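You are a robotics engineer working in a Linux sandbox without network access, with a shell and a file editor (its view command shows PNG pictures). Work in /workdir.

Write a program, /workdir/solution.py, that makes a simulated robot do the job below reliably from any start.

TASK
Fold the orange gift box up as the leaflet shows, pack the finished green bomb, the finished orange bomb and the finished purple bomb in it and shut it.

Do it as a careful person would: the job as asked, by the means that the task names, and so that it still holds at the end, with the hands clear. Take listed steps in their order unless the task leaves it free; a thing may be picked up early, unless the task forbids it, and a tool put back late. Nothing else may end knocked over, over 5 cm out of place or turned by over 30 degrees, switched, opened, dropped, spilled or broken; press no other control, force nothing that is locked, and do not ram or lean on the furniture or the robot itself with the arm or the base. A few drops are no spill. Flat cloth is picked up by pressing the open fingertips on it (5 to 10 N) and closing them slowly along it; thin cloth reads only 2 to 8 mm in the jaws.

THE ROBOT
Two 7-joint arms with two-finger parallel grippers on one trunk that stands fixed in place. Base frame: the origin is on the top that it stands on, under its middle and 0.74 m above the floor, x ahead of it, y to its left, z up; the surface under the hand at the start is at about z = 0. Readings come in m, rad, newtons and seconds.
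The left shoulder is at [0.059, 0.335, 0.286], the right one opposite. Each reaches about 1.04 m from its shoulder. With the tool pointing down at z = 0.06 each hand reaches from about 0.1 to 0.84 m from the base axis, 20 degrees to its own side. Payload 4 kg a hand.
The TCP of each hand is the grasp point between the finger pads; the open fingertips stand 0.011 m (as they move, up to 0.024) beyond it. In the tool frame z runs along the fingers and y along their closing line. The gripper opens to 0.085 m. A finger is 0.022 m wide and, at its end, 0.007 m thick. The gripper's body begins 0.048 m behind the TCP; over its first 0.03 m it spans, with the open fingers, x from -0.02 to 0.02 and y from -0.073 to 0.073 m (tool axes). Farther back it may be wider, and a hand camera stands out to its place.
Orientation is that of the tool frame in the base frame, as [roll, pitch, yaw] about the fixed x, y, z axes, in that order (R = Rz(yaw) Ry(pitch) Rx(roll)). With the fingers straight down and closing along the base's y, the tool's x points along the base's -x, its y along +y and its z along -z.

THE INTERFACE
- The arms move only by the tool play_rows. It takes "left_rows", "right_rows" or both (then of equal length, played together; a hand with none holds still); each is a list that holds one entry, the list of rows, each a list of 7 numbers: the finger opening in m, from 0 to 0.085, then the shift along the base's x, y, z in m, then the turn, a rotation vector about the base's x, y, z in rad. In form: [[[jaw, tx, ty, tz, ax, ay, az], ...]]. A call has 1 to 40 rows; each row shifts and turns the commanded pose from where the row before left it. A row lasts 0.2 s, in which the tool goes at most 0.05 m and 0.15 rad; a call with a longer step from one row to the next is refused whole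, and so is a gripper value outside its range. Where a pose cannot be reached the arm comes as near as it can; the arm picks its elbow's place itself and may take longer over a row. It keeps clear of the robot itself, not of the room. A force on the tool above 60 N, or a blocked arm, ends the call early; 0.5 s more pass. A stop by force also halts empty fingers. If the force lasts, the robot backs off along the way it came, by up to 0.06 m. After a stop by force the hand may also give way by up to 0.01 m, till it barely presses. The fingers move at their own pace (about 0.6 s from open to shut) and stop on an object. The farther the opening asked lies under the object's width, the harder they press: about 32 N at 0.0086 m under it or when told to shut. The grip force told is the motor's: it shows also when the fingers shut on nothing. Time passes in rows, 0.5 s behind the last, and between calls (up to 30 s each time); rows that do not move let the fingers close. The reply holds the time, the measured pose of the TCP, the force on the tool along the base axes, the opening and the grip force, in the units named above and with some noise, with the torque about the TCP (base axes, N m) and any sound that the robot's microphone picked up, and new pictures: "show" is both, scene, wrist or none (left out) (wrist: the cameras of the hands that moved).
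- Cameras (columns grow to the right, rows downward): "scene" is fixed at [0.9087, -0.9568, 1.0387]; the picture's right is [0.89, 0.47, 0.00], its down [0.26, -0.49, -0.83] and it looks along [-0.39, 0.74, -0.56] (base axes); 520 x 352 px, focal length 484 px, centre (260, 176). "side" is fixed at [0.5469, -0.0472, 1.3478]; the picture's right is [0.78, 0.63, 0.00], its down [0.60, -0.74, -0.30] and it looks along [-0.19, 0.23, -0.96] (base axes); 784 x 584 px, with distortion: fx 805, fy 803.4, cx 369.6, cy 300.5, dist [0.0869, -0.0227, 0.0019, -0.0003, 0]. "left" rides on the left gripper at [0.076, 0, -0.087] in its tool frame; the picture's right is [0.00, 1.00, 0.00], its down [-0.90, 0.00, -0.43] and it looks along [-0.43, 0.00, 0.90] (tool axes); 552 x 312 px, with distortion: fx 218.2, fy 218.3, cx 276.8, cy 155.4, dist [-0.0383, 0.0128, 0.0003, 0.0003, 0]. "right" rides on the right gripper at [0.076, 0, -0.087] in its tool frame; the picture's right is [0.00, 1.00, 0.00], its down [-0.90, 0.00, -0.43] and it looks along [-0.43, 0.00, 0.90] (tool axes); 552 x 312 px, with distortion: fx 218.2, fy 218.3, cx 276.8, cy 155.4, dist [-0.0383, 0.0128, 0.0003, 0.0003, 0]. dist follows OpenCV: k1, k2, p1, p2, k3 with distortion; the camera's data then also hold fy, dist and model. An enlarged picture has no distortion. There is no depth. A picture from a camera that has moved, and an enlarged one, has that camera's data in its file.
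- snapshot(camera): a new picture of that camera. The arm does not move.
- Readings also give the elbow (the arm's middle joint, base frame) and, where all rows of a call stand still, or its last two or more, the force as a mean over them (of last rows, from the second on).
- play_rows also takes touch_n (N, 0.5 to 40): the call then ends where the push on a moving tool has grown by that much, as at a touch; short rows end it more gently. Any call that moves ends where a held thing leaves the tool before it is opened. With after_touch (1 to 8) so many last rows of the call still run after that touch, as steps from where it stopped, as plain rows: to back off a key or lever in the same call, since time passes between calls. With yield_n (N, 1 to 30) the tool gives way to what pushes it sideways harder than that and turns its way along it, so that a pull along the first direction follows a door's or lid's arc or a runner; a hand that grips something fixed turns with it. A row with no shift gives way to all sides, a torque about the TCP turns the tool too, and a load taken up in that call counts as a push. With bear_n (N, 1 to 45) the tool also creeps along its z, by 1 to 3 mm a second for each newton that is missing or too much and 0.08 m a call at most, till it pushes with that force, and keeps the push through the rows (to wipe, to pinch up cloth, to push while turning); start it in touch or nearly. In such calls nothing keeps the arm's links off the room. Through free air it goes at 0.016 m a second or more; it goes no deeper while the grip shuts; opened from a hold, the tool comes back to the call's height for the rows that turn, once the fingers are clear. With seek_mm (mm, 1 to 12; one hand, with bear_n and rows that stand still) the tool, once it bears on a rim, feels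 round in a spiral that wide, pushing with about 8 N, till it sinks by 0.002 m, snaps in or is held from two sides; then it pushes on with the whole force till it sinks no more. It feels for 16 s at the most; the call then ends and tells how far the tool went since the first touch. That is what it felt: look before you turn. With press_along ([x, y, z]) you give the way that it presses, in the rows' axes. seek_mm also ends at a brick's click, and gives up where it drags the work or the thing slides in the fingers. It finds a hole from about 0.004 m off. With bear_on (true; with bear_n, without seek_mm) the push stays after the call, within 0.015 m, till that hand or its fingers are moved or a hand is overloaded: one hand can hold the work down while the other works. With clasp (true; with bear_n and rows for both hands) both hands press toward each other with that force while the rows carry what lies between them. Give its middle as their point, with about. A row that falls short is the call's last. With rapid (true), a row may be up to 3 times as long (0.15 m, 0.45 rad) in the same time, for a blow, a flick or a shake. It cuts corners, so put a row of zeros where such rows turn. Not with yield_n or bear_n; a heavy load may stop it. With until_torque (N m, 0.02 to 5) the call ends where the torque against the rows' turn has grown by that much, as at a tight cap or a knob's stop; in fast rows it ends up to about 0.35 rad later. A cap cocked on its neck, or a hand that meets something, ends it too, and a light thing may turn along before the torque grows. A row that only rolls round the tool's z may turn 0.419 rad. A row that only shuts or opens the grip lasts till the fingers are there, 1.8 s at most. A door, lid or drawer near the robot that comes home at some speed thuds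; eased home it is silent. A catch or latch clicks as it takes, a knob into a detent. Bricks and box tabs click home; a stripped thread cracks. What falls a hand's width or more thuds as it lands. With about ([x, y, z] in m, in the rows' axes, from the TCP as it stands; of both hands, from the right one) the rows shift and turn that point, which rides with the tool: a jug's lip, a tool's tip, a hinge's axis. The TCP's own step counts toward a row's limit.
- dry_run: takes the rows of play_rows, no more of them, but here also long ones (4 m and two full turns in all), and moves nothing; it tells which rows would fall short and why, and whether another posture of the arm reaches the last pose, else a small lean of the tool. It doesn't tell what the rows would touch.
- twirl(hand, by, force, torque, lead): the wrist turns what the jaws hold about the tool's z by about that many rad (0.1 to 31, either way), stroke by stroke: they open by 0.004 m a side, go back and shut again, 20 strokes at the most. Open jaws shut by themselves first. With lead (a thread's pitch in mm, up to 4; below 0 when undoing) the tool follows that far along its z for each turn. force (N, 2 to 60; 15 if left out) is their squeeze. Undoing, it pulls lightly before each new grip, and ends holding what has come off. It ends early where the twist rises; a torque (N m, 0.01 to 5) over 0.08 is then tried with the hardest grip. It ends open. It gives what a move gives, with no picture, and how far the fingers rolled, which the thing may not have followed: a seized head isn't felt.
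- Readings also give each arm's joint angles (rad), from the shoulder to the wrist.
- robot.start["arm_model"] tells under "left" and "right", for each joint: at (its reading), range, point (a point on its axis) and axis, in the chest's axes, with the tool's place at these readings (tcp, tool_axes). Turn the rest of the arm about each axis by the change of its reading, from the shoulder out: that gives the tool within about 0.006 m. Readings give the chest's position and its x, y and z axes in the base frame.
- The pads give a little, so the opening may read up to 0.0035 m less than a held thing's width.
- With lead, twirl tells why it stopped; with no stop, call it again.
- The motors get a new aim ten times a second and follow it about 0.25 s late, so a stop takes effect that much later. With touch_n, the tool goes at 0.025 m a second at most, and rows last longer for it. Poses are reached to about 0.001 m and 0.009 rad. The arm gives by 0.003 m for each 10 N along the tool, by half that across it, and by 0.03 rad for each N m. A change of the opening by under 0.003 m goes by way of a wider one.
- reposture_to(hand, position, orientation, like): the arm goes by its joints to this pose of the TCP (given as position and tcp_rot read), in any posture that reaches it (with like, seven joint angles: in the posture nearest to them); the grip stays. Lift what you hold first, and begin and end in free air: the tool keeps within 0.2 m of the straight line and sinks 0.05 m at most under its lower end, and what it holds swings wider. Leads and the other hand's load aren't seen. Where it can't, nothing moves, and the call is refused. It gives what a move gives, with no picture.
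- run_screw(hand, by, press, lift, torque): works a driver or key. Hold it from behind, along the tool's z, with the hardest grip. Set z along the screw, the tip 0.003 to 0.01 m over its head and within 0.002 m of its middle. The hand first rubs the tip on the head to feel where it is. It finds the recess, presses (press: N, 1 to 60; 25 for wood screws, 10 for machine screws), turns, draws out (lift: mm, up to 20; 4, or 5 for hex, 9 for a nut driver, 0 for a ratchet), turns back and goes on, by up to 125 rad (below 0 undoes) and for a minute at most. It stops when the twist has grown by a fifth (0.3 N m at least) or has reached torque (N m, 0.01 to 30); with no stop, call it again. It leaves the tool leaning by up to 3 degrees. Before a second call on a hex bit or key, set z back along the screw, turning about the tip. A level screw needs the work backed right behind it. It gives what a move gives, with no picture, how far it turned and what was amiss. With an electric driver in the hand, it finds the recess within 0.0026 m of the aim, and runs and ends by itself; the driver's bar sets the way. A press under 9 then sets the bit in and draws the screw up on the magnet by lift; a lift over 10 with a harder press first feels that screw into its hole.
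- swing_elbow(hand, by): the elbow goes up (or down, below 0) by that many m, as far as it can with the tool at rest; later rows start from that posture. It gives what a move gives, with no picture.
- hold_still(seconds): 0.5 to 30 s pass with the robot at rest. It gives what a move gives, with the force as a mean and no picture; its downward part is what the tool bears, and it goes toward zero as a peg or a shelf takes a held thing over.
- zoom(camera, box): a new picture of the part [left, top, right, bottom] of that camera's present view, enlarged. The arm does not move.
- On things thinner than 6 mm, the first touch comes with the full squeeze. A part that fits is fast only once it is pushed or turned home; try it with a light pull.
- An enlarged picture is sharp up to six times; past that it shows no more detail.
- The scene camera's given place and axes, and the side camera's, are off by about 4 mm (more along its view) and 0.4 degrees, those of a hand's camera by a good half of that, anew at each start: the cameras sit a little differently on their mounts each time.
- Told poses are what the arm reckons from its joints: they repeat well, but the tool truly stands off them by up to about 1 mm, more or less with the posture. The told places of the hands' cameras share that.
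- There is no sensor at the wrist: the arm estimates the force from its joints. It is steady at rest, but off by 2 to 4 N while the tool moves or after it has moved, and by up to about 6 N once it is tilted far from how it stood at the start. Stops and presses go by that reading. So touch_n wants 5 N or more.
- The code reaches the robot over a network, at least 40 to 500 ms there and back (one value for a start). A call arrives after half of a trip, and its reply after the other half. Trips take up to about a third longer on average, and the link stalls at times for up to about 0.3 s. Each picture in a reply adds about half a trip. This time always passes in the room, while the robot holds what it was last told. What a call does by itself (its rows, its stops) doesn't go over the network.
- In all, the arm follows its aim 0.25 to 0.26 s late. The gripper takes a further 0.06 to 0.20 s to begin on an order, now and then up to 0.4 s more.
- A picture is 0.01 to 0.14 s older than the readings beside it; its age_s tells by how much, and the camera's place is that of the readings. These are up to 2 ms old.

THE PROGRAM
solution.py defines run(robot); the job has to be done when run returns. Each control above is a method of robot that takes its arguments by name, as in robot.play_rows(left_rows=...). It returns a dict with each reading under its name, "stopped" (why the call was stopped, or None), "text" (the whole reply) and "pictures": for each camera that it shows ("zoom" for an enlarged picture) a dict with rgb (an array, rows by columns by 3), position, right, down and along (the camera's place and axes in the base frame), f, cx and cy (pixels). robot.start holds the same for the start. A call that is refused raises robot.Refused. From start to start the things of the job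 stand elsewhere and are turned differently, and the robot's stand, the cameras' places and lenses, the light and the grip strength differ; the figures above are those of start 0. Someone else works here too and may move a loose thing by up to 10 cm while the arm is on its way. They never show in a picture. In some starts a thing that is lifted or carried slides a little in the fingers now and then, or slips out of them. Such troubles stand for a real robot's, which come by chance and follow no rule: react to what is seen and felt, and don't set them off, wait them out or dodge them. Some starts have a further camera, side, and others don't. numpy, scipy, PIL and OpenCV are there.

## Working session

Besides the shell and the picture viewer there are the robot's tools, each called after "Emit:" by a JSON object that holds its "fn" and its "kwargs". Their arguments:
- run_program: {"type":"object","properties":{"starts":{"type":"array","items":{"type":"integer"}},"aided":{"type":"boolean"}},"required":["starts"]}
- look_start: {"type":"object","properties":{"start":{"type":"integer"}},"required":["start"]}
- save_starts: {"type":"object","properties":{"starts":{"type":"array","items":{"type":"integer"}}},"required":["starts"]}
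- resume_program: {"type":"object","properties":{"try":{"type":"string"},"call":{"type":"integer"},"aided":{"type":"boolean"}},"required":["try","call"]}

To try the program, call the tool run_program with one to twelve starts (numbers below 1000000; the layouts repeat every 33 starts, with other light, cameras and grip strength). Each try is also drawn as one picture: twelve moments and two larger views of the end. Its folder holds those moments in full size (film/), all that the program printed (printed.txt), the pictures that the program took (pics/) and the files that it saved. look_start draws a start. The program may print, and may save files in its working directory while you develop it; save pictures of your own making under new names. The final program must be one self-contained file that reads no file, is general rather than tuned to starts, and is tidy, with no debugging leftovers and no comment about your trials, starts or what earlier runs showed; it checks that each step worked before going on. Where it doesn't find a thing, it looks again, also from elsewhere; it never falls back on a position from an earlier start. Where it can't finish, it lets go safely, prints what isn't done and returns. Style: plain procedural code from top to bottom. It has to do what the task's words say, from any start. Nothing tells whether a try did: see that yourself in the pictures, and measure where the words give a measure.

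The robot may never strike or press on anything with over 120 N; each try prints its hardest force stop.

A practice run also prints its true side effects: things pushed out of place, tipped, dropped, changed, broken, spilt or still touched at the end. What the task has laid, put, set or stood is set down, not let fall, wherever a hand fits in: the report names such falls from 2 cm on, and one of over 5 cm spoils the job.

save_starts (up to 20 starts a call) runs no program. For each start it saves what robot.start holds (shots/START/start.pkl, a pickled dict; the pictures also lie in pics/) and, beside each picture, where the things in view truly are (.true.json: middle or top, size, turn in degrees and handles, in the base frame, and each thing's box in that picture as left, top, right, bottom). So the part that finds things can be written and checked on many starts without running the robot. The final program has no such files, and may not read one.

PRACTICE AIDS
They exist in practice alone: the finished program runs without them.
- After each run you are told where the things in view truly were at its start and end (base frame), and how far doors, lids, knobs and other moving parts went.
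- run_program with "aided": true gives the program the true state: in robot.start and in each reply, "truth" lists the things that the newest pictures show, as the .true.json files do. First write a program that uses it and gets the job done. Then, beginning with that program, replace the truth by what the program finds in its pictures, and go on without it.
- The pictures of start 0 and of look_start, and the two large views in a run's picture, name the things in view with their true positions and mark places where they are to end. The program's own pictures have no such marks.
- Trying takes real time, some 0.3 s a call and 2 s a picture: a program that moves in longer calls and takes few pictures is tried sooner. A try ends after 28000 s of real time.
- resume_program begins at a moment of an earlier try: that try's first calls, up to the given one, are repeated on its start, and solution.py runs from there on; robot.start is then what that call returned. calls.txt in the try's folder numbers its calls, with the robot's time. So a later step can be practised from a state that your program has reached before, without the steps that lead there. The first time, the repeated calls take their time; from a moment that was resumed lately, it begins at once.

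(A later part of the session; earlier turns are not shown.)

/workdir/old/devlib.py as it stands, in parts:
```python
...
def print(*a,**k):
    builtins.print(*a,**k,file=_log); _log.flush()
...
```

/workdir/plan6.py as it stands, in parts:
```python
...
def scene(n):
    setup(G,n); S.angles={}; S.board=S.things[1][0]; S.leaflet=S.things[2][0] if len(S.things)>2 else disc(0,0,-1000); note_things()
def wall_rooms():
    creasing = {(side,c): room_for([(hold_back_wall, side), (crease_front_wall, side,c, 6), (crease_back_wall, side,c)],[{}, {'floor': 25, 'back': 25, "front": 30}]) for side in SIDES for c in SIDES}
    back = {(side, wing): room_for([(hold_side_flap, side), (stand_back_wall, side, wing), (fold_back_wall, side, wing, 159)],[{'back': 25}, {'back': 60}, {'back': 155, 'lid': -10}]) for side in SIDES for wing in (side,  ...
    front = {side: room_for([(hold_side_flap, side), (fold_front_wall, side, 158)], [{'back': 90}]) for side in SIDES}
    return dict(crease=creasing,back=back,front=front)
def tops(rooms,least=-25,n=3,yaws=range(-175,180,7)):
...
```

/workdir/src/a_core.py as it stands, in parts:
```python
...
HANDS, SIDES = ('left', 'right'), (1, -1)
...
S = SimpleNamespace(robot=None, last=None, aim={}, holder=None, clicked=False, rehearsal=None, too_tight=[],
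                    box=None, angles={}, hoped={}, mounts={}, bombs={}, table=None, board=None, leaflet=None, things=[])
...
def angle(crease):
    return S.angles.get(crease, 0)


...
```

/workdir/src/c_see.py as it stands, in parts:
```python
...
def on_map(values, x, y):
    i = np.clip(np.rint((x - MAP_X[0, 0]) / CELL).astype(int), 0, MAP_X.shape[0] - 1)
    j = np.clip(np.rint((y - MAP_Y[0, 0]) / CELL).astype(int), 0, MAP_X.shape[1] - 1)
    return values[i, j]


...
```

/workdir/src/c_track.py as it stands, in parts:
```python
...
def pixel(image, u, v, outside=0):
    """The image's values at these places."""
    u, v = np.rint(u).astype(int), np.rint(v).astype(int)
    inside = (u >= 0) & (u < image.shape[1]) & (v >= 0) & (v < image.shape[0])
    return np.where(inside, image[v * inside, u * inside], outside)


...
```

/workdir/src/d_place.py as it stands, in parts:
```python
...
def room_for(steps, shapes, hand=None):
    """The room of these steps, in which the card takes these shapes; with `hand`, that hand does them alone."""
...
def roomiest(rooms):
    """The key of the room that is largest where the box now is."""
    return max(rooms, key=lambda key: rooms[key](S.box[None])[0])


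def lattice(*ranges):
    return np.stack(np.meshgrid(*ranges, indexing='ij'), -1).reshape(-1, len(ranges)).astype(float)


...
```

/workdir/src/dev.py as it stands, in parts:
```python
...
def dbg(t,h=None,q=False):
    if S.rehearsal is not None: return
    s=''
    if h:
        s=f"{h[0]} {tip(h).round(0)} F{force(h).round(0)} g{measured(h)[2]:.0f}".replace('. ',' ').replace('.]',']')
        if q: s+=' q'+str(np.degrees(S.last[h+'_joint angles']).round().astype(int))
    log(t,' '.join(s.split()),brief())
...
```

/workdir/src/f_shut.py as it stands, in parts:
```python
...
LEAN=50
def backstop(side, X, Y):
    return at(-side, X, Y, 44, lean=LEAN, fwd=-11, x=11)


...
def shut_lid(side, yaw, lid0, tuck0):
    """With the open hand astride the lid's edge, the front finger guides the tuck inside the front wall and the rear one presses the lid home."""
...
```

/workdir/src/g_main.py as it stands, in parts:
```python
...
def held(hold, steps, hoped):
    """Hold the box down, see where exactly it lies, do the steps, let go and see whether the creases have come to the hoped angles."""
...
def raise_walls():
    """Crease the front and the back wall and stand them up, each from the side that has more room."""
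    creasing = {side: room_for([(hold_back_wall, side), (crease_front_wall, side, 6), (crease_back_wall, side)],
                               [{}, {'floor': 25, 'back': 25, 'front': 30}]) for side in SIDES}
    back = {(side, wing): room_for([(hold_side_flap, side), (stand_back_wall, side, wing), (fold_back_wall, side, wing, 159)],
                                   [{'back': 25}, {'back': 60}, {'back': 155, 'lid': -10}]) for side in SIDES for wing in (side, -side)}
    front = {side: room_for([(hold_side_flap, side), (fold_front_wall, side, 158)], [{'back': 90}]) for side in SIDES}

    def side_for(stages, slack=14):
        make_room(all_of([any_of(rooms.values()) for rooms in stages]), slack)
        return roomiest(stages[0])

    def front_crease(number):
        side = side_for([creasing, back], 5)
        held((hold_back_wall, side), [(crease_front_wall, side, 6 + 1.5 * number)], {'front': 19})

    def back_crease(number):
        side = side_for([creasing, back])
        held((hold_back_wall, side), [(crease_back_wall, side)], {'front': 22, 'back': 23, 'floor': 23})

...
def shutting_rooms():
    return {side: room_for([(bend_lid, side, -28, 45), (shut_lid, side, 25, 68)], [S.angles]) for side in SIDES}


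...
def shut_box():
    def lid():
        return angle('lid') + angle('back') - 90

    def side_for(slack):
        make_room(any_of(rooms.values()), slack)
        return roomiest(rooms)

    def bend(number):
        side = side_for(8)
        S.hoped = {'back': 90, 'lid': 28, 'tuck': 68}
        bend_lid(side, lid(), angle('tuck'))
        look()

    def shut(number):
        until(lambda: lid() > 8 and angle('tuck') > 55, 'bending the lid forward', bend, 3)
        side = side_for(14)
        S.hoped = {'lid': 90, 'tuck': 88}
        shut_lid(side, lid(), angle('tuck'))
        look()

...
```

```bash
cd /workdir && cat src/c_track.py; cat plan6.py plan7.py mock2.py mk.sh src/dev.py watch.py
```

```text
# ---------------------------------------------------------------- pictures

def project(view, points):
    """Pixel columns, rows and depths of points in the base frame."""
    local = (points - view.place) @ view.axes
    depth = np.maximum(local[..., 2], 15)
    return view.cx + view.f * local[..., 0] / depth, view.cy + view.f * local[..., 1] / depth, depth


def pixel(image, u, v, outside=0):
    """The image's values at these places."""
    u, v = np.rint(u).astype(int), np.rint(v).astype(int)
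    inside = (u >= 0) & (u < image.shape[1]) & (v >= 0) & (v < image.shape[0])
    return np.where(inside, image[v * inside, u * inside], outside)


def aim_camera(view, mount):
    """Correct the camera's told pose by a shift and a turn in its own axes."""
    place, axes = view.told
    view.place, view.axes = place + axes @ mount[:3], axes @ turn(*mount[3:])


def robot_balls(hand):
    """Balls (x, y, z, radius) that cover what a hand's camera may see of the robot."""
    def link(a, b, radius):
        return np.linspace([*a, radius], [*b, radius], 12)

    tcp, axes, gap = measured(other(hand))
    balls = np.concatenate([HAND_BALLS, [[0, side * gap / 2, z, 24] for side in (1, -1) for z in (15, 40)]])
    parts = [np.c_[tcp + (balls[:, :3] * [1, 1, -1] + [0, 0, 24]) @ axes.T, balls[:, 3]], link([0, 0, 20], [0, 0, 500], 35)]
    for name in HANDS:
        parts += [link(SHOULDER[name] * [1, 1, 0.1], SHOULDER[name], 55), link(SHOULDER[name], 1000 * np.array(S.last[name + '_elbow']), 55)]
    return np.concatenate(parts)


def unhidden(view):
    """The pixels that the robot does not hide."""
    v, u = np.indices(view.rgb.shape[:2])
    aside = abs(u - view.cx) - 1.9 * measured(view.hand)[2] / 2
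    free = (v < 180 + 0.6 * np.maximum(aside - 35, 0)) & (v < 286)
    if holds_bomb(view.hand):
        free &= np.hypot(u - view.cx, v - 205) > 62
    else:
        free |= (aside < -12) & (v < 286)
    free, balls = (free & (view.rgb.sum(-1) > 0)).astype(np.uint8), robot_balls(view.hand)
    for u, v, depth, radius in zip(*project(view, balls[:, :3]), balls[:, 3]):
        if depth > 60:
            cv2.circle(free, (int(u), int(v)), int(view.f * (radius + 8) / depth), 0, -1)
    return cv2.erode(free, np.ones((3, 3), np.uint8)) > 0


def read_colours(view):
    """Measure the picture's colours against the bare table's and tell card (1) from what is surely no card (-1)."""
    v, u = np.indices(view.free.shape)
    rays = np.stack([u - view.cx, v - view.cy, 0 * u + view.f], -1) @ view.axes.T
    spots = view.place - rays * view.place[2] / np.minimum(rays[..., 2:], -1)
    over_table = on_map(S.table, spots[..., 0], spots[..., 1]) > 5
    colours = view.rgb[over_table & view.free]
    if len(colours) < 500:
        raise Failed('the table is not in view')
    blueness = colours[:, 2] / (colours[:, 0] + 20)
    view.colour = cv2.GaussianBlur(view.rgb / np.median(colours[blueness >= np.quantile(blueness, 0.6)], 0), (0, 0), 0.6) + 0.01
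    red, green, blue = np.moveaxis(view.colour, -1, 0)
    card = (green < 0.68 * red) & (blue < 0.47 * red) & (red > 0.3)
    clear = ((green > 0.74 * red) | (blue > 0.6 * red)) & (red > 0.35)
    view.card = (card.astype(np.float32) - clear) * view.free
    standing = np.clip((0.475 - green / red) / 0.05, -1, 1) * (view.card > 0)  # card that stands upright shows a deeper orange
    view.evidence = np.float32(np.dstack([np.where(over_table, view.card, np.minimum(view.card, 0)), 0.6 * standing * over_table]))
    view.chroma, view.shade = (red - blue) / (red + blue + 0.1), np.log(red)


def take_view(hand):
    """A new picture of a hand's camera, without distortion."""
    shot = dbg_snap(S.robot.snapshot(camera=hand))['pictures'][hand]
    dbg_shot(hand, shot)
    lens = np.array([[shot['f'], 0, shot['cx']], [0, shot.get('fy', shot['f']), shot['cy']], [0, 0, 1]])
    even = np.array([[shot['f'], 0, shot['cx']], [0, shot['f'], shot['cy']], [0, 0, 1]])
    view = SimpleNamespace(hand=hand, f=shot['f'], cx=shot['cx'], cy=shot['cy'],
                           told=(1000 * np.array(shot['position']), np.array([shot['right'], shot['down'], shot['along']]).T),
                           rgb=cv2.undistort(np.float32(shot['rgb']), lens, np.array(shot.get('dist', np.zeros(5))), None, even))
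    aim_camera(view, S.mounts[hand])
    view.free = unhidden(view)
    read_colours(view)
    return view


# ---------------------------------------------------------------- following the box

NAMES = list(PANELS)
MOVED_BY = np.array([[hangs_on(panel, crease) for crease in NAMES] for panel in NAMES])


def make_rims():
    """Points along the panels' outlines (panel, place, direction, way out), and each panel's sides as half planes."""
    rims, sides = [], []
    for index, name in enumerate(NAMES):
        outline = np.array([[x, y, 0.] for x, y in PANELS[name][3]])
        points, directions = along_outline(outline, 9)
        outward = np.cross(directions, [0, 0, 1])
        outward *= np.sign(((points - outline.mean(0)) * outward).sum(1))[:, None]
        rims.append(np.c_[np.full(len(points), index), points, directions, outward])
        sides.append(np.resize(np.unique(np.c_[outward[:, :2], (points * outward).sum(1)].round(3), axis=0), (8, 3)))
    rims = np.concatenate(rims)
    return rims[:, 0].astype(int), rims[:, 1:4], rims[:, 4:7], rims[:, 7:], np.array(sides)


RIM_PANEL, RIM_POINT, RIM_ALONG, RIM_OUT, PANEL_SIDES = make_rims()


def posed(box, angles):
    """The panels' axes and shifts in the base frame."""
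    axes, shifts = frames(angles)
    return turn(z=box[2]) @ axes, to_world(shifts, box)


def first_hit(view, pose, points):
    """How far behind each point its ray from the camera first meets the card."""
    axes, shifts = pose
    start = np.einsum('kj,kji->ki', view.place - shifts, axes)[:, None]
    rays = (points - view.place) @ axes
    share = -start[..., 2] / (rays[..., 2] + 1e-9)
    spots = start[..., :2] + share[..., None] * rays[..., :2]
    met = (spots @ PANEL_SIDES[..., :2].transpose(0, 2, 1) < PANEL_SIDES[:, None, :, 2] + 0.5).all(-1) & (share > 0)
    return (np.where(met, share, np.inf).min(0) - 1) * np.linalg.norm(points - view.place, axis=1)


def rims_seen(view, pose, which=slice(None)):
    """The rim points' places, their ways out across the line of sight, and how far behind them the next card is."""
    axes, shifts = pose[0][RIM_PANEL[which]], pose[1][RIM_PANEL[which]]
    points, along, outward = (np.einsum('nij,nj->ni', axes, part[which]) for part in (RIM_POINT, RIM_ALONG, RIM_OUT))
    across = np.cross(points + shifts - view.place, along)
    across *= np.sign((across * outward).sum(1, keepdims=True)) / (np.linalg.norm(across, axis=1, keepdims=True) + 1e-9)
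    points += shifts + HALF_CARD * axes[..., 2] * np.sign((across * axes[..., 2]).sum(1, keepdims=True))
    return points, across, np.minimum(first_hit(view, pose, points + 1.5 * across), first_hit(view, pose, points + 6 * across))


def across_picture(view, points, across):
    """Where points lie in the picture, the direction of `across` there, and the pixels that a millimetre along it makes."""
    u, v, _ = project(view, points)
    normal = (across @ view.axes)[:, :2]
    length = np.linalg.norm(normal, axis=1)
    return u, v, normal / length[:, None], view.f / ((points - view.place) @ view.axes[:, 2] * length)


def measure_outline(view, pose, reach):
    """Measure, in pixels, how far the card's edges lie from the model's: by colour against the table, else by shading.

    Returns the rim points found, their places, ways out, pixels a mm and distances, and how many of the outline's points were met and sought."""
    points, across, behind = rims_seen(view, pose)
    u, v, normal, scale = across_picture(view, points, across)
    offsets = np.arange(-reach - 3, reach + 3.1, 0.5)
    us, vs = np.float32(u[:, None] + offsets * normal[:, :1]), np.float32(v[:, None] + offsets * normal[:, 1:])
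    chroma, shade = (cv2.remap(image, us, vs, cv2.INTER_LINEAR) for image in (view.chroma, view.shade))
    card, free = pixel(view.card, us, vs), pixel(view.free, us, vs, False)
    inside = (card[:, :-12] > 0) & free[:, 6:-6] & free[:, 12:]
    against_table = inside & (card[:, 12:] < 0) & np.isinf(behind)[:, None]
    shaded = ~against_table.any(1, keepdims=True) & (reach < 6)
    step = np.where(shaded, abs(shade[:, 4:-8] - shade[:, 8:-4]) / 2, chroma[:, 4:-8] - chroma[:, 8:-4])
    edges = np.where(shaded, inside, against_table)
    best = np.clip((step * edges / (1 + (offsets[6:-6] / reach) ** 2)).argmax(1), 1, step.shape[1] - 2)
    before, peak, after = (step[np.arange(len(best)), best + shift] for shift in (-1, 0, 1))
    distance = offsets[6 + best] + 0.5 * np.clip((before - after) / np.minimum(2 * (before - 2 * peak + after), -1e-6), -1, 1)
    shown = (behind > 8) & (scale > 0) & free[:, len(offsets) // 2]
    found, sought = shown & edges[np.arange(len(best)), best] & (peak > 0.08), shown & np.isinf(behind)
    return np.flatnonzero(found), points[found], across[found], scale[found], distance[found], (found & sought & (abs(distance) < 1.5)).sum(), sought.sum()


def refine(views, box, angles, play_of, mount_play=(0.5, 0.05)):
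    """Fit the box's pose, the creases (each within its play) and the cameras' mounts to the card's outline in the views.

    Returns these and the share of the outline that was met."""
    start = np.array([*box, *(angles.get(name, 0) for name in NAMES), *S.mounts['left'], *S.mounts['right']], float)
    stiffness = 1 / np.array([50, 50, 20, *(play_of[name] for name in NAMES), *np.tile(np.repeat(mount_play, 3), 2)]) ** 2
    state, mount_at = start.copy(), {'left': slice(-12, -6), 'right': slice(-6, None)}
    hinges, hinge_axes = (np.array([[*PANELS[name][part], 0.] for name in NAMES]) for part in (1, 2))
    for reach in (12, 12, 8, 8, 5, 5, 3, 3, 3):
        pose = posed(state[:3], dict(zip(NAMES, state[3:])))
        hinge, hinge_axis = np.einsum('kij,kj->ki', pose[0], hinges) + pose[1], np.einsum('kij,kj->ki', pose[0], hinge_axes)
        normal, pull, met, total = np.diag(stiffness), stiffness * (start - state), 0, 0
        for view in views:
            aim_camera(view, state[mount_at[view.hand]])
            rim, points, across, scale, distance, hits, sought = measure_outline(view, pose, reach)
            slope = np.zeros((len(rim), len(state)))
            slope[:, :2] = across[:, :2]
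            slope[:, 2] = np.radians(np.cross(points - [*state[:2], 0], across)[:, 2])
            slope[:, 3:-12] = np.radians((np.cross(points[:, None] - hinge, across[:, None]) * hinge_axis).sum(-1)) * MOVED_BY[RIM_PANEL[rim]]
            slope[:, mount_at[view.hand]] = -np.c_[across @ view.axes, np.radians(np.cross(points - view.place, across) @ view.axes)]
            slope *= scale[:, None]
            weight = 1 / (1 + (3.5 * distance / reach) ** 2)
            normal += (slope.T * weight) @ slope
            pull += (slope.T * weight) @ distance
            met, total = met + hits, total + sought
        state += np.linalg.solve(normal, pull)
    return state[:3], dict(zip(NAMES, state[3:])), {hand: state[mount_at[hand]] for hand in HANDS}, met / max(total, 1)


def drawn_card(view, pose):
    """The model as a picture: where there is card, and whether it stands (1) or lies (-1) there."""
    image = np.zeros(view.evidence.shape, np.float32)
    outlines = [(np.array(PANELS[name][3]) @ axes[:, :2].T + shift, axes[:, 2]) for name, axes, shift in zip(NAMES, *pose)]
    for outline, normal in sorted(outlines, key=lambda panel: panel[0][:, 2].mean()):
        u, v, _ = project(view, outline)
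        upward = normal[2] * np.sign(normal @ (view.place - outline[0]))
        cv2.fillConvexPoly(image, np.int32(np.c_[u, v] * 8), (1, float(np.interp(upward, [0.3, 0.85], [1, -1]))), shift=3)
    return image


def near_card(view, pixels):
    return cv2.dilate(drawn_card(view, posed(S.box, S.angles))[..., 0], np.ones((2 * pixels + 1,) * 2, np.uint8)) > 0


def likeness(views, box, angles):
    """How well a shape agrees with the views."""
    pose = posed(box, angles)
    return sum(np.vdot(view.evidence, drawn_card(view, pose)) for view in views)


def seek_box(views, box, angles, reach, swing, unsure=()):
    """A few poses near `box` in which the panels that do not hang on an unsure crease lie well on card."""
    def best_of(boxes, points):
        spots = np.stack(np.broadcast_arrays(*placed_at(points, boxes), points[:, 2]), -1)
        cover = sum(pixel(view.evidence[..., 0], *project(view, spots)[:2]).mean(-1) for view in views)
        return cover.max(), boxes[cover.argmax()]

    outlines = [outline for name, outline in folded(angles).items() if not any(hangs_on(name, crease) for crease in unsure if crease != 'floor')]
    inner, outer = (np.concatenate([share * along_outline(outline, spacing)[0] + (1 - share) * outline.mean(0) for outline in outlines])
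                    for share, spacing in ((0.65, 45), (0.93, 28)))
    shifts, near = np.arange(-reach, reach + 1, 10 + reach / 50), np.arange(-16, 17, 4)
    covers, boxes = zip(*[best_of(box + lattice(shifts, shifts, [yaw]), inner) for yaw in np.arange(-swing, swing + 1, 6)])
    peaks = np.flatnonzero(covers == ndimage.maximum_filter1d(covers, 5))
    return [best_of(boxes[peak] + lattice(near, near, np.arange(-8, 9, 2)), outer)[1] for peak in sorted(peaks, key=lambda peak: -covers[peak])[:5]]


def seek_creases(views, box, angles, hoped):
    """The angles of the creases in `hoped` that suit the views best, searched from where they were and from where they should be."""
    turns = [{name: 1} for name in hoped if name != 'floor']
    turns += [{name: 1, child: way} for name in hoped for child in hoped if PANELS[child][0] == name for way in [1 if name == 'floor' else -1]]

    def worth(shape):
        return likeness(views, box, shape) - 1.5 * sum(min(abs(shape[name] - hoped[name]), 40) for name in hoped)

    def climbed(angles):
        for steps in (np.arange(-120, 121, 6), np.arange(-18, 19, 3), np.arange(-4, 5)):
            for ways in turns:
                tries = [{**angles, **{name: angles[name] + way * step for name, way in ways.items()}} for step in sorted(steps, key=abs)]
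                angles = max((shape for shape in tries if all(RANGES[name][0] <= shape[name] <= RANGES[name][1] for name in ways) or shape == angles),
                             key=worth)
        return angles

    return max(climbed({**angles, **hoped}), climbed(angles), key=worth) if hoped else angles


RANGES = {name: (-60, 125) if name[0] in ('ear', 'wing') or name in ('lid', 'tuck') else (0, 45 if name == 'floor' else 112) for name in NAMES}


def follow(views, reach=130):
    """Find the box's pose anew, and the angles of the creases in S.hoped. Tells whether the outline then fits the pictures."""
    def fitted(box):
        fit = refine(views, box, seek_creases(views, box, angles, hoped), play_of)
        return refine(views, fit[0], seek_creases(views, fit[0], angles, {name: fit[1][name] for name in hoped}), play_of) if hoped else fit

    angles, hoped = {name: angle(name) for name in NAMES}, S.hoped
    play_of = {name: 15 if name in hoped else 0.01 if name == 'floor' else 2.5 for name in NAMES}
    fits = [fitted(S.box)]
    if fits[0][3] < 0.72:
        fits += [fitted(box) for box in seek_box(views, S.box, angles, reach, min(0.45 * reach, 180), hoped)[:3]]
    box, found, _, met = max(fits, key=lambda fit: fit[3])
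    if met > 0.58:
        loose = ('front', 'back', 'lid') if found['back'] > 50 else ()
        S.box, S.angles, S.hoped = box, {name: np.clip(found[name], *RANGES[name]) if name in (*hoped, *loose) else angles[name] for name in NAMES}, {}
    dbg_seen('look', met, hoped)
    return met > 0.58
from world import *; import time,sys,cv2
G=loadG(); globals().update({k:v for k,v in G.items() if not k.startswith('__')})
def limits(room): return [c.cell_contents for c in room.__closure__ if isinstance(c.cell_contents,list)][0]
def why(room,box,under=18):
    out=[]
    for f,*a in limits(room):
        m=f(box[None],*a)[0]
        if m<under:
            rows=np.array(a[0]); n=f.__name__
            if n=='table_room': out.append('table%.0f'%m); continue
            i=np.argmin([f(box[None],r[None],*a[1:])[0] for r in rows]); r=rows[i]
            s='%s%.0f@(%.0f %.0f %.0f)'%(n.split('_')[0],m,*r[:3])
            if n in('ball_room','card_room'):
                x,y=placed_at(r[None],box[None]); s+='>'+'BLbbbTfA'[np.argmin([clearance(x,y,r[2],0,[o])[0] for o in S.things+ROBOT_PARTS])]
            if n=='arm_room':
                h=HANDS[0 if a[1]*sin(box[2])>0 else 1]; t,fi,c=[v[0,0] for v in from_rows(r[None],box[None])]; w=t-WRIST_BACK*fi; s+=' %s L%.0f'%(h[0],np.linalg.norm(w-SHOULDER[h]))
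            out.append(s)
    return ' '.join(out)
def scene(n):
    setup(G,n); S.angles={}; S.board=S.things[1][0]; S.leaflet=S.things[2][0] if len(S.things)>2 else disc(0,0,-1000); note_things()
def wall_rooms():
    creasing = {(side,c): room_for([(hold_back_wall, side), (crease_front_wall, side,c, 6), (crease_back_wall, side,c)],[{}, {'floor': 25, 'back': 25, "front": 30}]) for side in SIDES for c in SIDES}
    back = {(side, wing): room_for([(hold_side_flap, side), (stand_back_wall, side, wing), (fold_back_wall, side, wing, 159)],[{'back': 25}, {'back': 60}, {'back': 155, 'lid': -10}]) for side in SIDES for wing in (side, -side)}
    front = {side: room_for([(hold_side_flap, side), (fold_front_wall, side, 158)], [{'back': 90}]) for side in SIDES}
    return dict(crease=creasing,back=back,front=front)
def tops(rooms,least=-25,n=3,yaws=range(-175,180,7)):
    L=lattice(range(110,520,12),range(-400,401,14),yaws); room=all_of([any_of(r.values()) for r in rooms.values()]); m=room(L,least); out=[]
    for i in np.argsort(-m):
        if m[i]<least or len(out)>=n: break
        if all(apart(L[i],L[j])>130 for j in out): out.append(i)
    for i in out:
        b=L[i]
        for _ in range(2): A=b+lattice(range(-9,10,3),range(-9,10,3),range(-4,5,2)); b=A[room(A).argmax()]
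        print('  ',b,'m%.0f'%room(b[None])[0],' | '.join(f'{k}{s} {why(r[s],b)}' for k,r in rooms.items() for s in [max(r,key=lambda s:r[s](b[None])[0])]),flush=True)
if __name__=='__main__':
    for n in map(int,sys.argv[1:]):
        scene(n); R=wall_rooms(); print('layout',n,S.box.round())
        for k in R['back']:
            print(' back',k); tops({'back':{k:R['back'][k]}},n=2)
        print(' crease'); tops({'crease':R['crease']})
from plan6 import *
for n in map(int,sys.argv[1:]):
    scene(n); R=wall_rooms(); print('layout',n,S.box.round())
    tops({k:R[k] for k in('crease','back')},n=2)
    S.bombs={}; note_things()
    S.angles={'front':90,'back':90,**ears(SIDES,(1,-1),90),**{(k,s):90 for k in('outer','top','inner') for s in SIDES},('wing',1):100,('wing',-1):100,'lid':-25,'tuck':45}
    for G['LEAN'] in (62,48):
        print(G['LEAN']); tops({'shut':{(side,yaw): room_for([(bend_lid, side, -28, 45), (shut_lid, side,yaw, 25, 68)], [S.angles]) for side in SIDES for yaw in(0,180)}},n=4,least=0)
"""kinematic test of the whole flow on true layouts with noisy pushes: mock2.py N..."""
import sys,time,world,glob
src=open('mock.py').read()
exec(open('solution.py').read())
exec(src[src.index('class Mock'):src.index('def dbg_look')])
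def dbg_look(*a): pass
rng=np.random.default_rng(int(__import__('os').environ.get('SEED',0))); OUT=[]; WORST={}; STAGE=['']
def log(*a): OUT.append(' '.join(' '.join(map(str,a)).split()))
def survey():
    keep=S.last,dict(S.aim); world.setup(globals(),N); S.last,S.aim=keep
    S.board=S.things[1][0]; S.leaflet=S.things[2][0] if len(S.things)>2 else disc(0,0,-1000); S.angles={}; S.hoped={}; note_things()
def follow(v,reach=0): S.angles={**S.angles,**S.hoped}; S.hoped={}; return True
def seek_bomb(v,c,near): return near,(0 if in_box(near) else .7)
def take_view(h): pass
_pb=push_blank
def push_blank(hand,axes,spot,normal,boxes):
    _pb(hand,axes,spot,normal,boxes); d=offset(boxes[-1],boxes[0]); L=apart(boxes[-1],boxes[0])
    S.box=boxes[0]+d*[*[1-abs(rng.normal(0,.1))]*2,1.05-abs(rng.normal(0,.2))]+rng.normal(0,1,3)*[1,1,.3]*(1+.04*L)
    c=card_room(S.box[None],card_points([S.angles]))[0]
    if c<-3: log('  TOUCH %.0f'%c)
_rows=Mock.play_rows
def rows(s,**k):
    if S.table is not None:
      for h in HANDS:
        p,ax=s.p[h][0].copy(),s.p[h][1]
        for r in (k.get(h+'_rows') or [[]])[0]:
            p=p+r[1:4]; ax=Rotation.from_rotvec(r[4:]).as_matrix()@ax
            m=reach_margin(h,1000*p,ax[:,2],ax[:,0]); b=hand_balls(1000*p,ax); c=clearance(*b.T,HAND_BALLS[:,3],[t for t in S.things if t[1]>100]+ROBOT_PARTS)
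            f=sys._getframe(1); names=[]
            while f: names.append(f.f_code.co_name); f=f.f_back
            who='<'.join([n for n in names if n not in('call','play','move','touch')][:2])
            for tag,v in(('reach',m),('hit',c)):
                if v<WORST.get((tag,who),(0,))[0]: WORST[tag,who]=round(float(v)),h[0],(1000*p).round()
    return _rows(s,**k)
Mock.play_rows=rows
for N in map(int,sys.argv[1:]):
    OUT.clear(); WORST.clear(); S.table=None; t=time.time(); print('==== layout',N,end=' '); run(Mock())
    s=''
    for l in OUT:
        if l.startswith('room'): s+='\n  '+l.replace('. ',' ').replace('.]',']')+' '
        elif l.startswith('pushed'): s+='p'
        elif l.startswith('carried'): s+='c'
        elif l.startswith('=='): s+=' '+l.split()[1][:5]+'-'+l.split()[-2][:4]
        elif 'TOUCH' in l or 'FAILED' in l or l.startswith(("grip","back wall")): s+=' ('+l+')'
    print(s[1:]); print('  cpu %.0f clock %.0f'%(time.time()-t,S.last['clock']),*['\n  ! %s %s %s'%(*k,v) for k,v in WORST.items()],flush=True)
#!/bin/bash
# development build: sources + dev helpers + experiment
cat src/[a-y]_*.py src/dev.py "$@" > solution.py; python3 -m py_compile solution.py
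# ---- development only
import builtins
np.set_printoptions(precision=1,suppress=True,linewidth=200)
_log=open('log.txt','w'); T={}; ONLY=[]; CAM={}
def log(*a): builtins.print(*a,file=_log); _log.flush()
def dbg_note(r):
    for l in (r.get('text') or '').split('\n'):
        if 'click' in l or 'thud' in l or 'crack' in l: log('  SOUND',l[:200])
    t=r.get('truth')
    if t:
        if isinstance(t,dict): t=t.get('things',t)
        for x in t: T[x['name'].replace('orange gift box ','')]=x
    return r
def dbg_stop(why):
    if ('changed by' not in why and ('held thing' not in why or S.bombs and A().get('TF',0)>30)) or 'other arm' in why: log('  STOP',why[:200], [l for l in S.last['text'].split('\n') if 'short' in l][0][:300] if 'reach' in why else '')
def A(): return {''.join(w[0] for w in k.split()).upper():v['now'] for k,v in T.items() if 'now' in v and (not ONLY or ''.join(w[0] for w in k.split()).upper() in ONLY)}
def brief():
    if 'orange gift box' not in T: return ''
    b=T['orange gift box']
    return f"[{b['centre'][0]*1000:.0f} {b['centre'][1]*1000:.0f} {b['yaw']:.0f}"+(f" t{b['tilt']}" if b['tilt'] else '')+'] '+' '.join(f'{k}={v:.0f}' for k,v in sorted(A().items()) if abs(v)>1.5)
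def dbg(t,h=None,q=False):
    if S.rehearsal is not None: return
    s=''
    if h:
        s=f"{h[0]} {tip(h).round(0)} F{force(h).round(0)} g{measured(h)[2]:.0f}".replace('. ',' ').replace('.]',']')
        if q: s+=' q'+str(np.degrees(S.last[h+'_joint angles']).round().astype(int))
    log(t,' '.join(s.split()),brief())
def true_box():
    t=T['orange gift box']; S.box=np.array([t['centre'][0]*1000,t['centre'][1]*1000,t['yaw']],float)
def dbg_all():
    r=dbg_note(S.robot.snapshot(camera='side')); CAM['side']=r['pictures']['side']
def dbg_look(X=0,Y=0,Z=60,half=200,cam='scene'):
    if cam not in CAM: CAM[cam]=(S.robot.start.get('pictures') or {}).get(cam) or S.robot.snapshot(camera=cam)['pictures'][cam]
    c=CAM[cam]; P=to_world([X,Y,Z])/1000-c['position']; z=P@c['along']
    u=c['cx']+c['f']*(P@c['right'])/z; v=c['cy']+c['f']*(P@c['down'])/z
    H,W=c['rgb'].shape[:2]; a=half/1000*c['f']/z; b=a*H/W
    dbg_note(S.robot.zoom(camera=cam,box=[int(max(0,u-a)),int(max(0,v-b)),int(min(W,u+a)),int(min(H,v+b))]))
def dbg_view(*a,**k): pass
def dbg_save(n): pass
LOCAL=False
def dbg_quiet():
    if not LOCAL: S.robot.zoom(camera='left',box=[270,0,280,6])
# ---- development: compares what is seen with the truth, records pictures
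import pickle
TNAMES={'front':'front wall','back':'back wall','lid':'lid','tuck':'tuck flap'}
for _s,_n in((1,'right'),(-1,'left')):
    TNAMES.update({('ear',_s,1):_n+' back ear',('ear',_s,-1):_n+' front ear',('wing',_s):_n+' lid wing',('outer',_s):_n+' outer wall',('top',_s):_n+' wall top',('inner',_s):_n+' inner wall'})
SHOTS=[]
def short(n): return n[:2].upper() if isinstance(n,str) else n[0][0].upper()+''.join('+' if k>0 else '-' for k in n[1:])
def true_state():
    if 'orange gift box' not in T: return None
    t=T['orange gift box']
    return dict(box=np.array([t['centre'][0]*1000,t['centre'][1]*1000,t['yaw']],float),tilt=t['tilt'],angles={k:T[n]['now'] for k,n in TNAMES.items() if n in T},
        bombs={c:1000*np.array(T[f'finished {c} bomb']['centre']) for c in('green','orange','purple') if f'finished {c} bomb' in T})
def dbg_log(*a): log(' ',*a)
def dbg_snap(r): return dbg_note(r)
def dbg_shot(hand,shot):
    p=dict(shot); p['rgb']=cv2.imencode('.png',np.asarray(p['rgb']))[1]
    with open('shots.pkl','ab') as f: pickle.dump(dict(hand=hand,pic=p,last={k:v for k,v in S.last.items() if k not in('pictures','truth')},truth=true_state(),
        box=S.box,angles=dict(S.angles),hoped=dict(S.hoped),mounts=dict(S.mounts),bombs=dict(S.bombs),holder=bool(S.holder)),f)
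    SHOTS.append(hand)
def dbg_seen(tag,met,hoped=()):
    t=true_state(); s=f'  #{len(SHOTS)} {tag} {met:.2f} t={S.last["clock"]:.0f}'
    if t:
        e=S.box-t['box']-[*(turn(z=t['box'][2])@[0,-51*(1-cos(t['tilt'])),0])[:2],0]; e[2]=wrap(e[2]); ta={**t['angles'],'floor':t['tilt']}
        s+=f' err{e} '+' '.join('%s=%.0f/%.0f'%(short(k),angle(k),ta.get(k,np.nan)) for k in hoped)
    else: s+=f' {S.box} '+' '.join('%s=%.0f'%(short(k),angle(k)) for k in hoped)
    if tag=='survey': s+=str([np.r_[m[:3],10*m[3:]] for m in S.mounts.values()]).replace('array','')
    log(s)
def dbg_bomb(colour,centre,fit):
    t=true_state(); log(f'  #{len(SHOTS)} bomb {colour} {fit:.2f}',centre,'err',centre-t['bombs'][colour] if t and centre is not None and colour in t['bombs'] else '')
def dbg_end():
    dbg('end'); t=true_state(); log('clock',S.last['clock'],t and {c:to_box(p,t['box']).round() for c,p in t['bombs'].items()})
    if S.box is not None: dbg_look(0,0,50,170); dbg_quiet()
```

```bash
cd /workdir && python3 - <<'E'
import re
p='src/g_main.py'; s=open(p).read()
s=s.replace("""    creasing = {side: room_for([(hold_back_wall, side), (crease_front_wall, side, 6), (crease_back_wall, side)],
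                               [{}, {'floor': 25, 'back': 25, 'front': 30}]) for side in SIDES}
""","""    creasing = {(side, camera): room_for([(hold_back_wall, side), (crease_front_wall, side, camera, 6), (crease_back_wall, side, camera)],
                                         [{}, {'floor': 25, 'back': 25, 'front': 30}]) for side in SIDES for camera in (1, -1)}
""")
s=s.replace("""        side = side_for([creasing, back], 5)
        held((hold_back_wall, side), [(crease_front_wall, side, 6 + 1.5 * number)], {'front': 19})""","""        side, camera = side_for([creasing, back], 5)
        dbg('front crease %d %d' % (side, camera))
        held((hold_back_wall, side), [(crease_front_wall, side, camera, 6 + 1.5 * number)], {'front': 19})""")
s=s.replace("""        side = side_for([creasing, back])
        held((hold_back_wall, side), [(crease_back_wall, side)],""","""        side, camera = side_for([creasing, back])
        held((hold_back_wall, side), [(crease_back_wall, side, camera)],""")
s=s.replace("""    return {side: room_for([(bend_lid, side, -28, 45), (shut_lid, side, 25, 68)], [S.angles]) for side in SIDES}""",
"""    return {(side, yaw): room_for([(bend_lid, side, -28, 45), (shut_lid, side, yaw, 25, 68)], [S.angles]) for yaw in (0, 180) for side in SIDES}""")
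s=s.replace("""        side = side_for(8)
        S.hoped = {'back': 90, 'lid': 28""","""        side, _ = side_for(8)
        S.hoped = {'back': 90, 'lid': 28""")
s=s.replace("""        side = side_for(14)
        S.hoped = {'lid': 90, 'tuck': 88}
        shut_lid(side, lid(), angle('tuck'))""","""        side, yaw = side_for(14)
        S.hoped = {'lid': 90, 'tuck': 88}
        dbg('shut %d %d' % (side, yaw))
        shut_lid(side, yaw, lid(), angle('tuck'))""")
open(p,'w').write(s)
p='src/f_shut.py'; s=open(p).read()
s=s.replace("LEAN=50\n","").replace("lean=LEAN","lean=62")
open(p,'w').write(s)
p='src/d_place.py'; s=open(p).read()
s=s.replace('''    """The key of the room that is largest where the box now is."""
    return max(rooms, key=lambda key: rooms[key](S.box[None])[0])''','''    """The key of the first room that is ample where the box now is, else of the largest."""
    return max(rooms, key=lambda key: min(rooms[key](S.box[None])[0], 25))''')
open(p,'w').write(s)
E
cat world.py; ./mk.sh watch.py; cat > plan8.py <<'E'
from plan6 import *
for n,b in ((10,(325,-200,85)),(22,(325,-200,85)),(31,(325,-200,85))):
    scene(n); R=wall_rooms(); print('layout',n,S.box.round())
    L=lattice(range(110,520,10),range(-400,401,12),range(60,121,5))
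    for name,rooms in (('crease',R['crease']),('back',R['back']),('front',R['front'])):
        print(name); tops({name:rooms},n=2,yaws=range(60,121,5))
    print('joint'); tops({k:R[k] for k in('crease','back')},n=2,yaws=range(60,121,5),least=-60)
E
time python3 plan8.py
```

```text
"""true layouts for offline planning"""
import json,glob,numpy as np
def loadG():
    G={}; exec(''.join(open(f).read() for f in sorted(glob.glob('src/[a-y]_*.py'))),G)
    for k in 'dbg dbg_note dbg_stop dbg_view dbg_look log'.split(): G[k]=lambda *a,**k:None
    return G
TAB={int(k):v for k,v in json.load(open('tables.json')).items()}
TAB.update({2:[0,432,-660],23:[0,476,-404],28:[-45,372,-505],29:[-45,372,-505],18:[0,730,-500],30:[0,730,-520]})
def truth(s):
    d={}
    for f in glob.glob(f'shots/{s}/pics/*.true.json'):
        for t in json.load(open(f))['things']: d[t['name']]=t
    return d
def setup(G,s):
    S=G['S']; d=truth(s); X,Y=G['MAP_X'],G['MAP_Y']; cos,sin=G['cos'],G['sin']
    def rect(cx,cy,a,hu,hv): return (abs((X-cx)*cos(a)+(Y-cy)*sin(a))<hu)&(abs(-(X-cx)*sin(a)+(Y-cy)*cos(a))<hv)
    a,e,v0=TAB[s][:3]; a=round(a/45)*45; u,v=e-400,v0+550
    S.table=-G['distance_from'](rect(u*cos(a)-v*sin(a),u*sin(a)+v*cos(a),a,400,550))
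    B={c:1000*np.array(d[f'finished {c} bomb']['centre']) for c in('green','orange','purple')}; S.bombs=B; w=B['purple']-B['green']
    S.things=[(np.min([G['disc'](*p[:2],30) for p in B.values()],0),74),(G['distance_from'](rect(*B['orange'][:2],G['angle_of'](*w[:2]),140,60)),13)]
    if s in(18,30): cx,cy,a={18:(571,-46,-104),30:(568,135,-94)}[s]; S.things.append((G['distance_from'](rect(cx,cy,a,215,90)),280))
    b=d['orange gift box']; S.box=np.array([1000*b['centre'][0],1000*b['centre'][1],b['yaw']])
    for h in G['HANDS']: S.aim[h]=G['ready'](1)
    S.last={h+k:v for h in G['HANDS'] for k,v in(('_position',[0,0,0]),('_tcp_rot',[0,0,0]),('_finger_gap',0))}
layout 10 [ 182. -135.  119.]
crease
   [ 275. -189.   73.] m46 crease(-1, 1) 
   [ 305. -418.   88.] m39 crease(-1, 1) 
back
   [ 332. -198.   87.] m7 back(1, 1) table11 card9@(-90 248 93)>A arm17@(114 233 40) l L356 ball7@(124 275 93)>T
   [344. 143.  95.] m-12 back(-1, -1) table-9 card-12@(86 113 30)>b arm-8@(-114 233 40) r L299 ball-4@(-57 118 86)>b
front
   [ 236. -266.   97.] m79 front1 
   [ 263. -418.   83.] m49 front-1 
joint
   [ 332. -198.   87.] m7 crease(-1, 1) table11 | back(1, 1) table11 card9@(-90 248 93)>A arm17@(114 233 40) l L356 ball7@(124 275 93)>T
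   [341. -81.  99.] m-14 crease(-1, 1) table-13 card-13@(193 48 1)>B arm7@(-18 100 121) l L349 | back(-1, 1) table-13 card-13@(193 48 1)>B arm1@(188 -0 28) l L251 ball7@(211 42 77)>b arm-14@(54 44 69) r L359 ball-11@(118 233 60)>f
layout 22 [ 247. -147.  120.]
crease
   [ 269. -190.   73.] m44 crease(-1, 1) 
   [ 302. -403.   90.] m35 crease(-1, 1) 
back
   [ 332. -198.   87.] m7 back(1, 1) table7 card9@(-90 248 93)>A arm17@(114 233 40) l L356 ball7@(124 275 93)>T
   [341. -76.  86.] m-13 back(1, 1) table-9 card11@(151 86 17)>B arm-13@(90 226 54) l L265 ball16@(124 275 93)>f arm18@(-188 0 28) r L268
front
   [ 233. -269.   97.] m78 front1 
   [ 257. -418.   82.] m48 front-1 
joint
   [ 332. -198.   87.] m7 crease(-1, 1) table7 | back(1, 1) table7 card9@(-90 248 93)>A arm17@(114 233 40) l L356 ball7@(124 275 93)>T
   [341. -76.  86.] m-13 crease(-1, 1) table-9 card-1@(157 181 1)>B | back(1, 1) table-9 card11@(151 86 17)>B arm-13@(90 226 54) l L265 ball16@(124 275 93)>f arm18@(-188 0 28) r L268
layout 31 [252. -91.  78.]
crease
   [ 266. -131.   72.] m49 crease(-1, 1) 
   [ 275. -294.   73.] m39 crease(-1, 1) 
back
   [ 332. -198.   87.] m7 back(1, 1) table7 card9@(-90 248 93)>A arm17@(114 233 40) l L356 ball7@(124 275 93)>T
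   [329. 194.  92.] m6 back(-1, -1) table7 card7@(-12 202 72)>b arm16@(-114 233 40) r L355 ball6@(-68 222 74)>b
front
   [ 233. -269.   97.] m78 front1 
   [ 257. -418.   82.] m48 front-1 
joint
   [ 332. -198.   87.] m7 crease(-1, 1) table7 | back(1, 1) table7 card9@(-90 248 93)>A arm17@(114 233 40) l L356 ball7@(124 275 93)>T
   [341. -76.  86.] m-13 crease(-1, 1) table-9 | back(1, 1) table-9 arm-13@(90 226 54) l L265 ball16@(124 275 93)>f arm18@(-188 0 28) r L268
real	0m31.025s
user	0m30.036s
sys	0m1.141s
```

```bash
cd /workdir && python3 - <<'E'
p='src/c_track.py'; s=open(p).read()
s=s.replace("""    over_table = on_map(S.table, spots[..., 0], spots[..., 1]) > 5
    colours = view.rgb[over_table & view.free]""","""    view.over_table = on_map(S.table, spots[..., 0], spots[..., 1]) > 5
    colours = view.rgb[view.over_table & view.free]""")
s=s.replace("np.where(over_table, view.card, np.minimum(view.card, 0)), 0.6 * standing * over_table]","np.where(view.over_table, view.card, np.minimum(view.card, 0)), 0.6 * standing * view.over_table]")
s=s.replace("""    found, sought = shown & edges[np.arange(len(best)), best] & (peak > 0.08), shown & np.isinf(behind)
""","""    found = shown & edges[np.arange(len(best)), best] & (peak > 0.08)
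    sought = shown & np.isinf(behind) & pixel(view.over_table, u, v, False)
""")
open(p,'w').write(s)
E
./mk.sh watch.py; (time python3 mock2.py 14 18 10 > m2a.txt 2>&1) 2>&1 | grep real & (time python3 mock2.py 28 30 0 > m2b.txt 2>&1) 2>&1 | grep real; wait; cat m2a.txt m2b.txt; cat mock.py
```

```text
real	2m27.958s
real	2m31.819s
==== layout 14 The box is folded, packed and shut.
  room -43, 22 at [ 250 -134 -98] pppppppppppp creas-fron creas-back (back wall 1 -1) stand-wall
  room -50, 26 at [260 20 -35] pppppppppppppppppppppppp stand-wall
  room -18, 26 at [230 180 78] cc turni-ears
  room -191, 29 at [270 52 115] c turni-ears creas-side rolli-side
  room -127, 24 at [ 245 -132 85] c creas-side rolli-side
  room -31, 26 at [ 245 -114 99] c turni-wing
  room -168, 30 at [290 -88 78] c turni-wing creas-the
  room -69, 32 at [340 0 125] c (grip green left 0 -5) packi-gree (grip orange left 0 -5) packi-oran (grip purple left 0 35) packi-purp bendi-lid shutt-the
  cpu 39 clock 1767 
  ! reach travel<push_blank (0, 'l', array([ 211., -296.,  300.])) 
  ! hit fold_front_wall<held (-3, 'l', array([ 95., -45., 154.]))
==== layout 18 The box is folded, packed and shut.
  room -110, 30 at [415 360 95] pppppppp creas-fron creas-back (back wall -1 -1) stand-wall
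  room 4, 35 at [435 372 85] p stand-wall
  room -136, 30 at [275 384 88] c turni-ears
  room -75, 31 at [225 286 88] cc turni-ears
  room -2, 20 at [225 340 92] c creas-side rolli-side
  room -31, 24 at [295 286 81] cc creas-side rolli-side turni-wing
  room -33, 28 at [305 302 91] c turni-wing
  room 2, 25 at [300 188 92] c creas-the
  room -34, 28 at [280 12 38] c (grip green left 0 -62) packi-gree (grip orange right 20 38) packi-oran (grip purple right 20 -22) packi-purp bendi-lid shutt-the
  cpu 69 clock 1185 
  ! reach travel<carry (-31, 'r', array([277., 312., 300.])) 
  ! reach carry<carry_into (-1, 'r', array([277., 312., 223.])) 
  ! reach travel<views_from_above (-31, 'r', array([277., 312., 300.]))
==== layout 10 The box is folded, packed and shut.
  room -60, 19 at [ 250 -200 -98] ppppppppppppppp creas-fron creas-back (back wall 1 -1) stand-wall
  room -20, 28 at [ 270 -280 -108] ppp stand-wall
  room -8, 27 at [ 300 -360 91] cc turni-ears
  room -71, 32 at [ 245 -272 92] c turni-ears creas-side rolli-side
  room -32, 27 at [ 310 -254 95] c creas-side rolli-side turni-wing
  room -28, 27 at [ 315 -272 88] c turni-wing creas-the
  room -32, 31 at [ 285 -254 68] c (grip green right 10 -62) packi-gree (grip orange right 20 -42) packi-oran (grip purple right 10 -22) packi-purp bendi-lid shutt-the
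  cpu 43 clock 1331 
  ! reach travel<push_blank (-35, 'l', array([ 193., -339.,  300.])) 
  ! reach travel<views_from_above (-14, 'l', array([ 198., -315.,  300.])) 
  ! reach travel<carry (-3, 'l', array([ 213., -299.,  300.]))
==== layout 28 The box is folded, packed and shut.
  room -61, 26 at [ 265 -120 -102] pppppppppppppp creas-fron creas-back (back wall 1 -1) stand-wall
  room -14, 29 at [ 305 -112 -139] pppppppppp stand-wall
  room -48, 26 at [280 -78 105] cc turni-ears
  room -181, 22 at [ 245 -174 61] c turni-ears
  room -0, 26 at [ 235 -146 82] c creas-side rolli-side
  room -82, 24 at [340 -26 92] c creas-side rolli-side turni-wing
  room -14, 37 at [340 -20 85] c turni-wing creas-the
  room -58, 26 at [360 6 112] c (grip green left 10 2) packi-gree (grip orange left 0 2) packi-oran (grip purple left 0 22) packi-purp bendi-lid shutt-the
  cpu 48 clock 1452 
  ! reach travel<push_blank (-62, 'l', array([  5., -19., 339.])) 
  ! hit travel<push_blank (-60, 'l', array([  5., -19., 339.])) 
  ! reach travel<views_from_above (-63, 'l', array([-14., -33., 328.])) 
  ! hit travel<views_from_above (-51, 'l', array([ 21., -18., 335.])) 
  ! reach push_blank<push_blank (-12, 'l', array([ 171., -327.,  280.]))
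==== layout 30 The box is folded, packed and shut.
  room -87, -2 at [200 66 -15] ppppp creas-fron
  room -4, -2 at [200 66 -15]  creas-back
  room -4, 11 at [185 60 -15] p (back wall 1 1) stand-wall
  room -19, 63 at [180 200 45] p (TOUCH -6)p stand-wall
  room -78, 20 at [260 360 85] cc turni-ears
  room -39, 31 at [225 286 88] cc turni-ears
  room -2, 20 at [215 166 92] c creas-side rolli-side
  room -76, 35 at [265 340 65] c creas-side rolli-side turni-wing
  room -16, 27 at [260 352 89] c turni-wing
  room -36, 28 at [245 168 92] c creas-the
  room -70, 25 at [280 60 138] c (grip green right 10 28) packi-gree (grip orange left 20 78) packi-oran (grip purple right 10 -32) packi-purp bendi-lid shutt-the
  cpu 73 clock 1188 
  ! reach travel<push_blank (-50, 'l', array([  73., -118.,  300.])) 
  ! reach travel<make_room (-50, 'l', array([  73., -118.,  240.])) 
  ! reach lift_edge<crease_front_wall (-26, 'l', array([  95., -103.,  211.])) 
  ! hit lift_edge<crease_front_wall (-3, 'l', array([126., -46.,  38.])) 
  ! reach crease_front_wall<held (-42, 'l', array([  86., -116.,  240.])) 
  ! reach crease_back_wall<held (-42, 'l', array([  86., -116.,  240.])) 
  ! hit crease_back_wall<held (-1, 'l', array([125., -49.,  29.])) 
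  ! reach hold_down<hold_side_flap (-67, 'l', array([ 63., -83., 225.])) 
  ! hit hold_down<hold_side_flap (-69, 'l', array([ 39.,   5., 188.])) 
  ! hit stand_back_wall<held (-1, 'r', array([343., -33., 236.])) 
  ! hit let_go<held (-69, 'l', array([ 39.,   5., 188.])) 
  ! reach let_go<held (-67, 'l', array([ 63., -83., 225.])) 
  ! reach travel<views_from_above (-20, 'r', array([299., 291., 300.])) 
  ! reach travel<carry (-5, 'r', array([306., 270., 300.]))
==== layout 0 The box is folded, packed and shut.
  room -46, 25 at [385 192 89] pppp creas-fron creas-back (back wall -1 -1) stand-wall stand-wall
  room -5, 36 at [390 186 99] c turni-ears
  room -26, 35 at [390 120 91] c turni-ears creas-side rolli-side creas-side rolli-side turni-wing turni-wing creas-the
  room -4, 32 at [405 132 88] c (grip green left 0 -2) packi-gree (grip orange left 0 -2) packi-oran (grip purple left 0 -2) packi-purp bendi-lid shutt-the
  cpu 26 clock 918 
  ! reach travel<push_blank (-16, 'r', array([178., 320., 300.]))
"""kinematic dry test of the flow: mock.py RUN (survey from recorded pictures, everything after it as hoped)"""
import sys,pickle,time
from recs import load
exec(open('solution.py').read())
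R=load(sys.argv[1])
class Mock:
    class Refused(Exception): pass
    def __init__(s):
        s.p={h:[np.array([.38,k*.33,.32]),pointing_down(0),.085] for h,k in zip(HANDS,(1,-1))}; s.t=0; s.n=0; s.ball={h:False for h in HANDS}; s.start=s.reply(); s.rec=None
    def reply(s,stopped=None):
        r=dict(stopped=stopped,text='click',clock=s.t)
        for h,(p,ax,g) in s.p.items():
            reach=1000*p-WRIST_BACK*ax[:,2]-SHOULDER[h]; L=np.linalg.norm(reach); out=reach/L; up=np.array([0,0,1])-out*out[2]; run=(UPPER_ARM**2-FOREARM**2+L*L)/2/L
            ball=.044<g<.0485
            r.update({h+'_position':p,h+'_tcp_rot':Rotation.from_matrix(ax).as_euler('xyz'),h+'_finger_gap':.05 if ball else g,h+'_grip_force':5*ball,h+'_contact_force':[0,0,0],
                      h+'_elbow':(SHOULDER[h]+run*out+up/np.linalg.norm(up)*np.sqrt(max(UPPER_ARM**2-run**2,0)))/1000})
        return r
    def play_rows(s,touch_n=None,left_rows=None,right_rows=None,**k):
        for h,rows in zip(HANDS,(left_rows,right_rows)):
            for r in (rows or [[]])[0]:
                assert np.linalg.norm(r[1:4])<=.05 and np.linalg.norm(r[4:])<=.15 and 0<=r[0]<=.085,r
                s.p[h]=[s.p[h][0]+r[1:4],Rotation.from_rotvec(r[4:]).as_matrix()@s.p[h][1],r[0]]
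        s.t+=.5+.2*len((left_rows or right_rows)[0]); return s.reply('changed by' if touch_n else None)
    def hold_still(s,seconds): s.t+=seconds; return s.reply()
    def reposture_to(s,hand,position,**k): s.p[hand][:2]=np.array(position),pointing_down(0); return s.reply()
    def snapshot(s,camera):
        s.n+=1; return {'pictures':{camera:R[min((s.n-1)//2,3)]['pics'][camera]}}
    def zoom(s,**k): return {}
def dbg_look(*a): pass
def dbg_shot(*a): SHOTS.append(0)
_survey=survey
def survey():
    _survey()
    global follow,seek_bomb,take_view
    def follow(v,reach=0): S.angles={**S.angles,**S.hoped}; S.hoped={}; log('look',S.last['clock']); return True
    def seek_bomb(v,c,near): return near,(0 if in_box(near) else .7)
    def take_view(h): SHOTS.append(0)
t=time.time(); run(Mock()); print('cpu',time.time()-t,'clock',S.last['clock'],'pictures',len(SHOTS))
```

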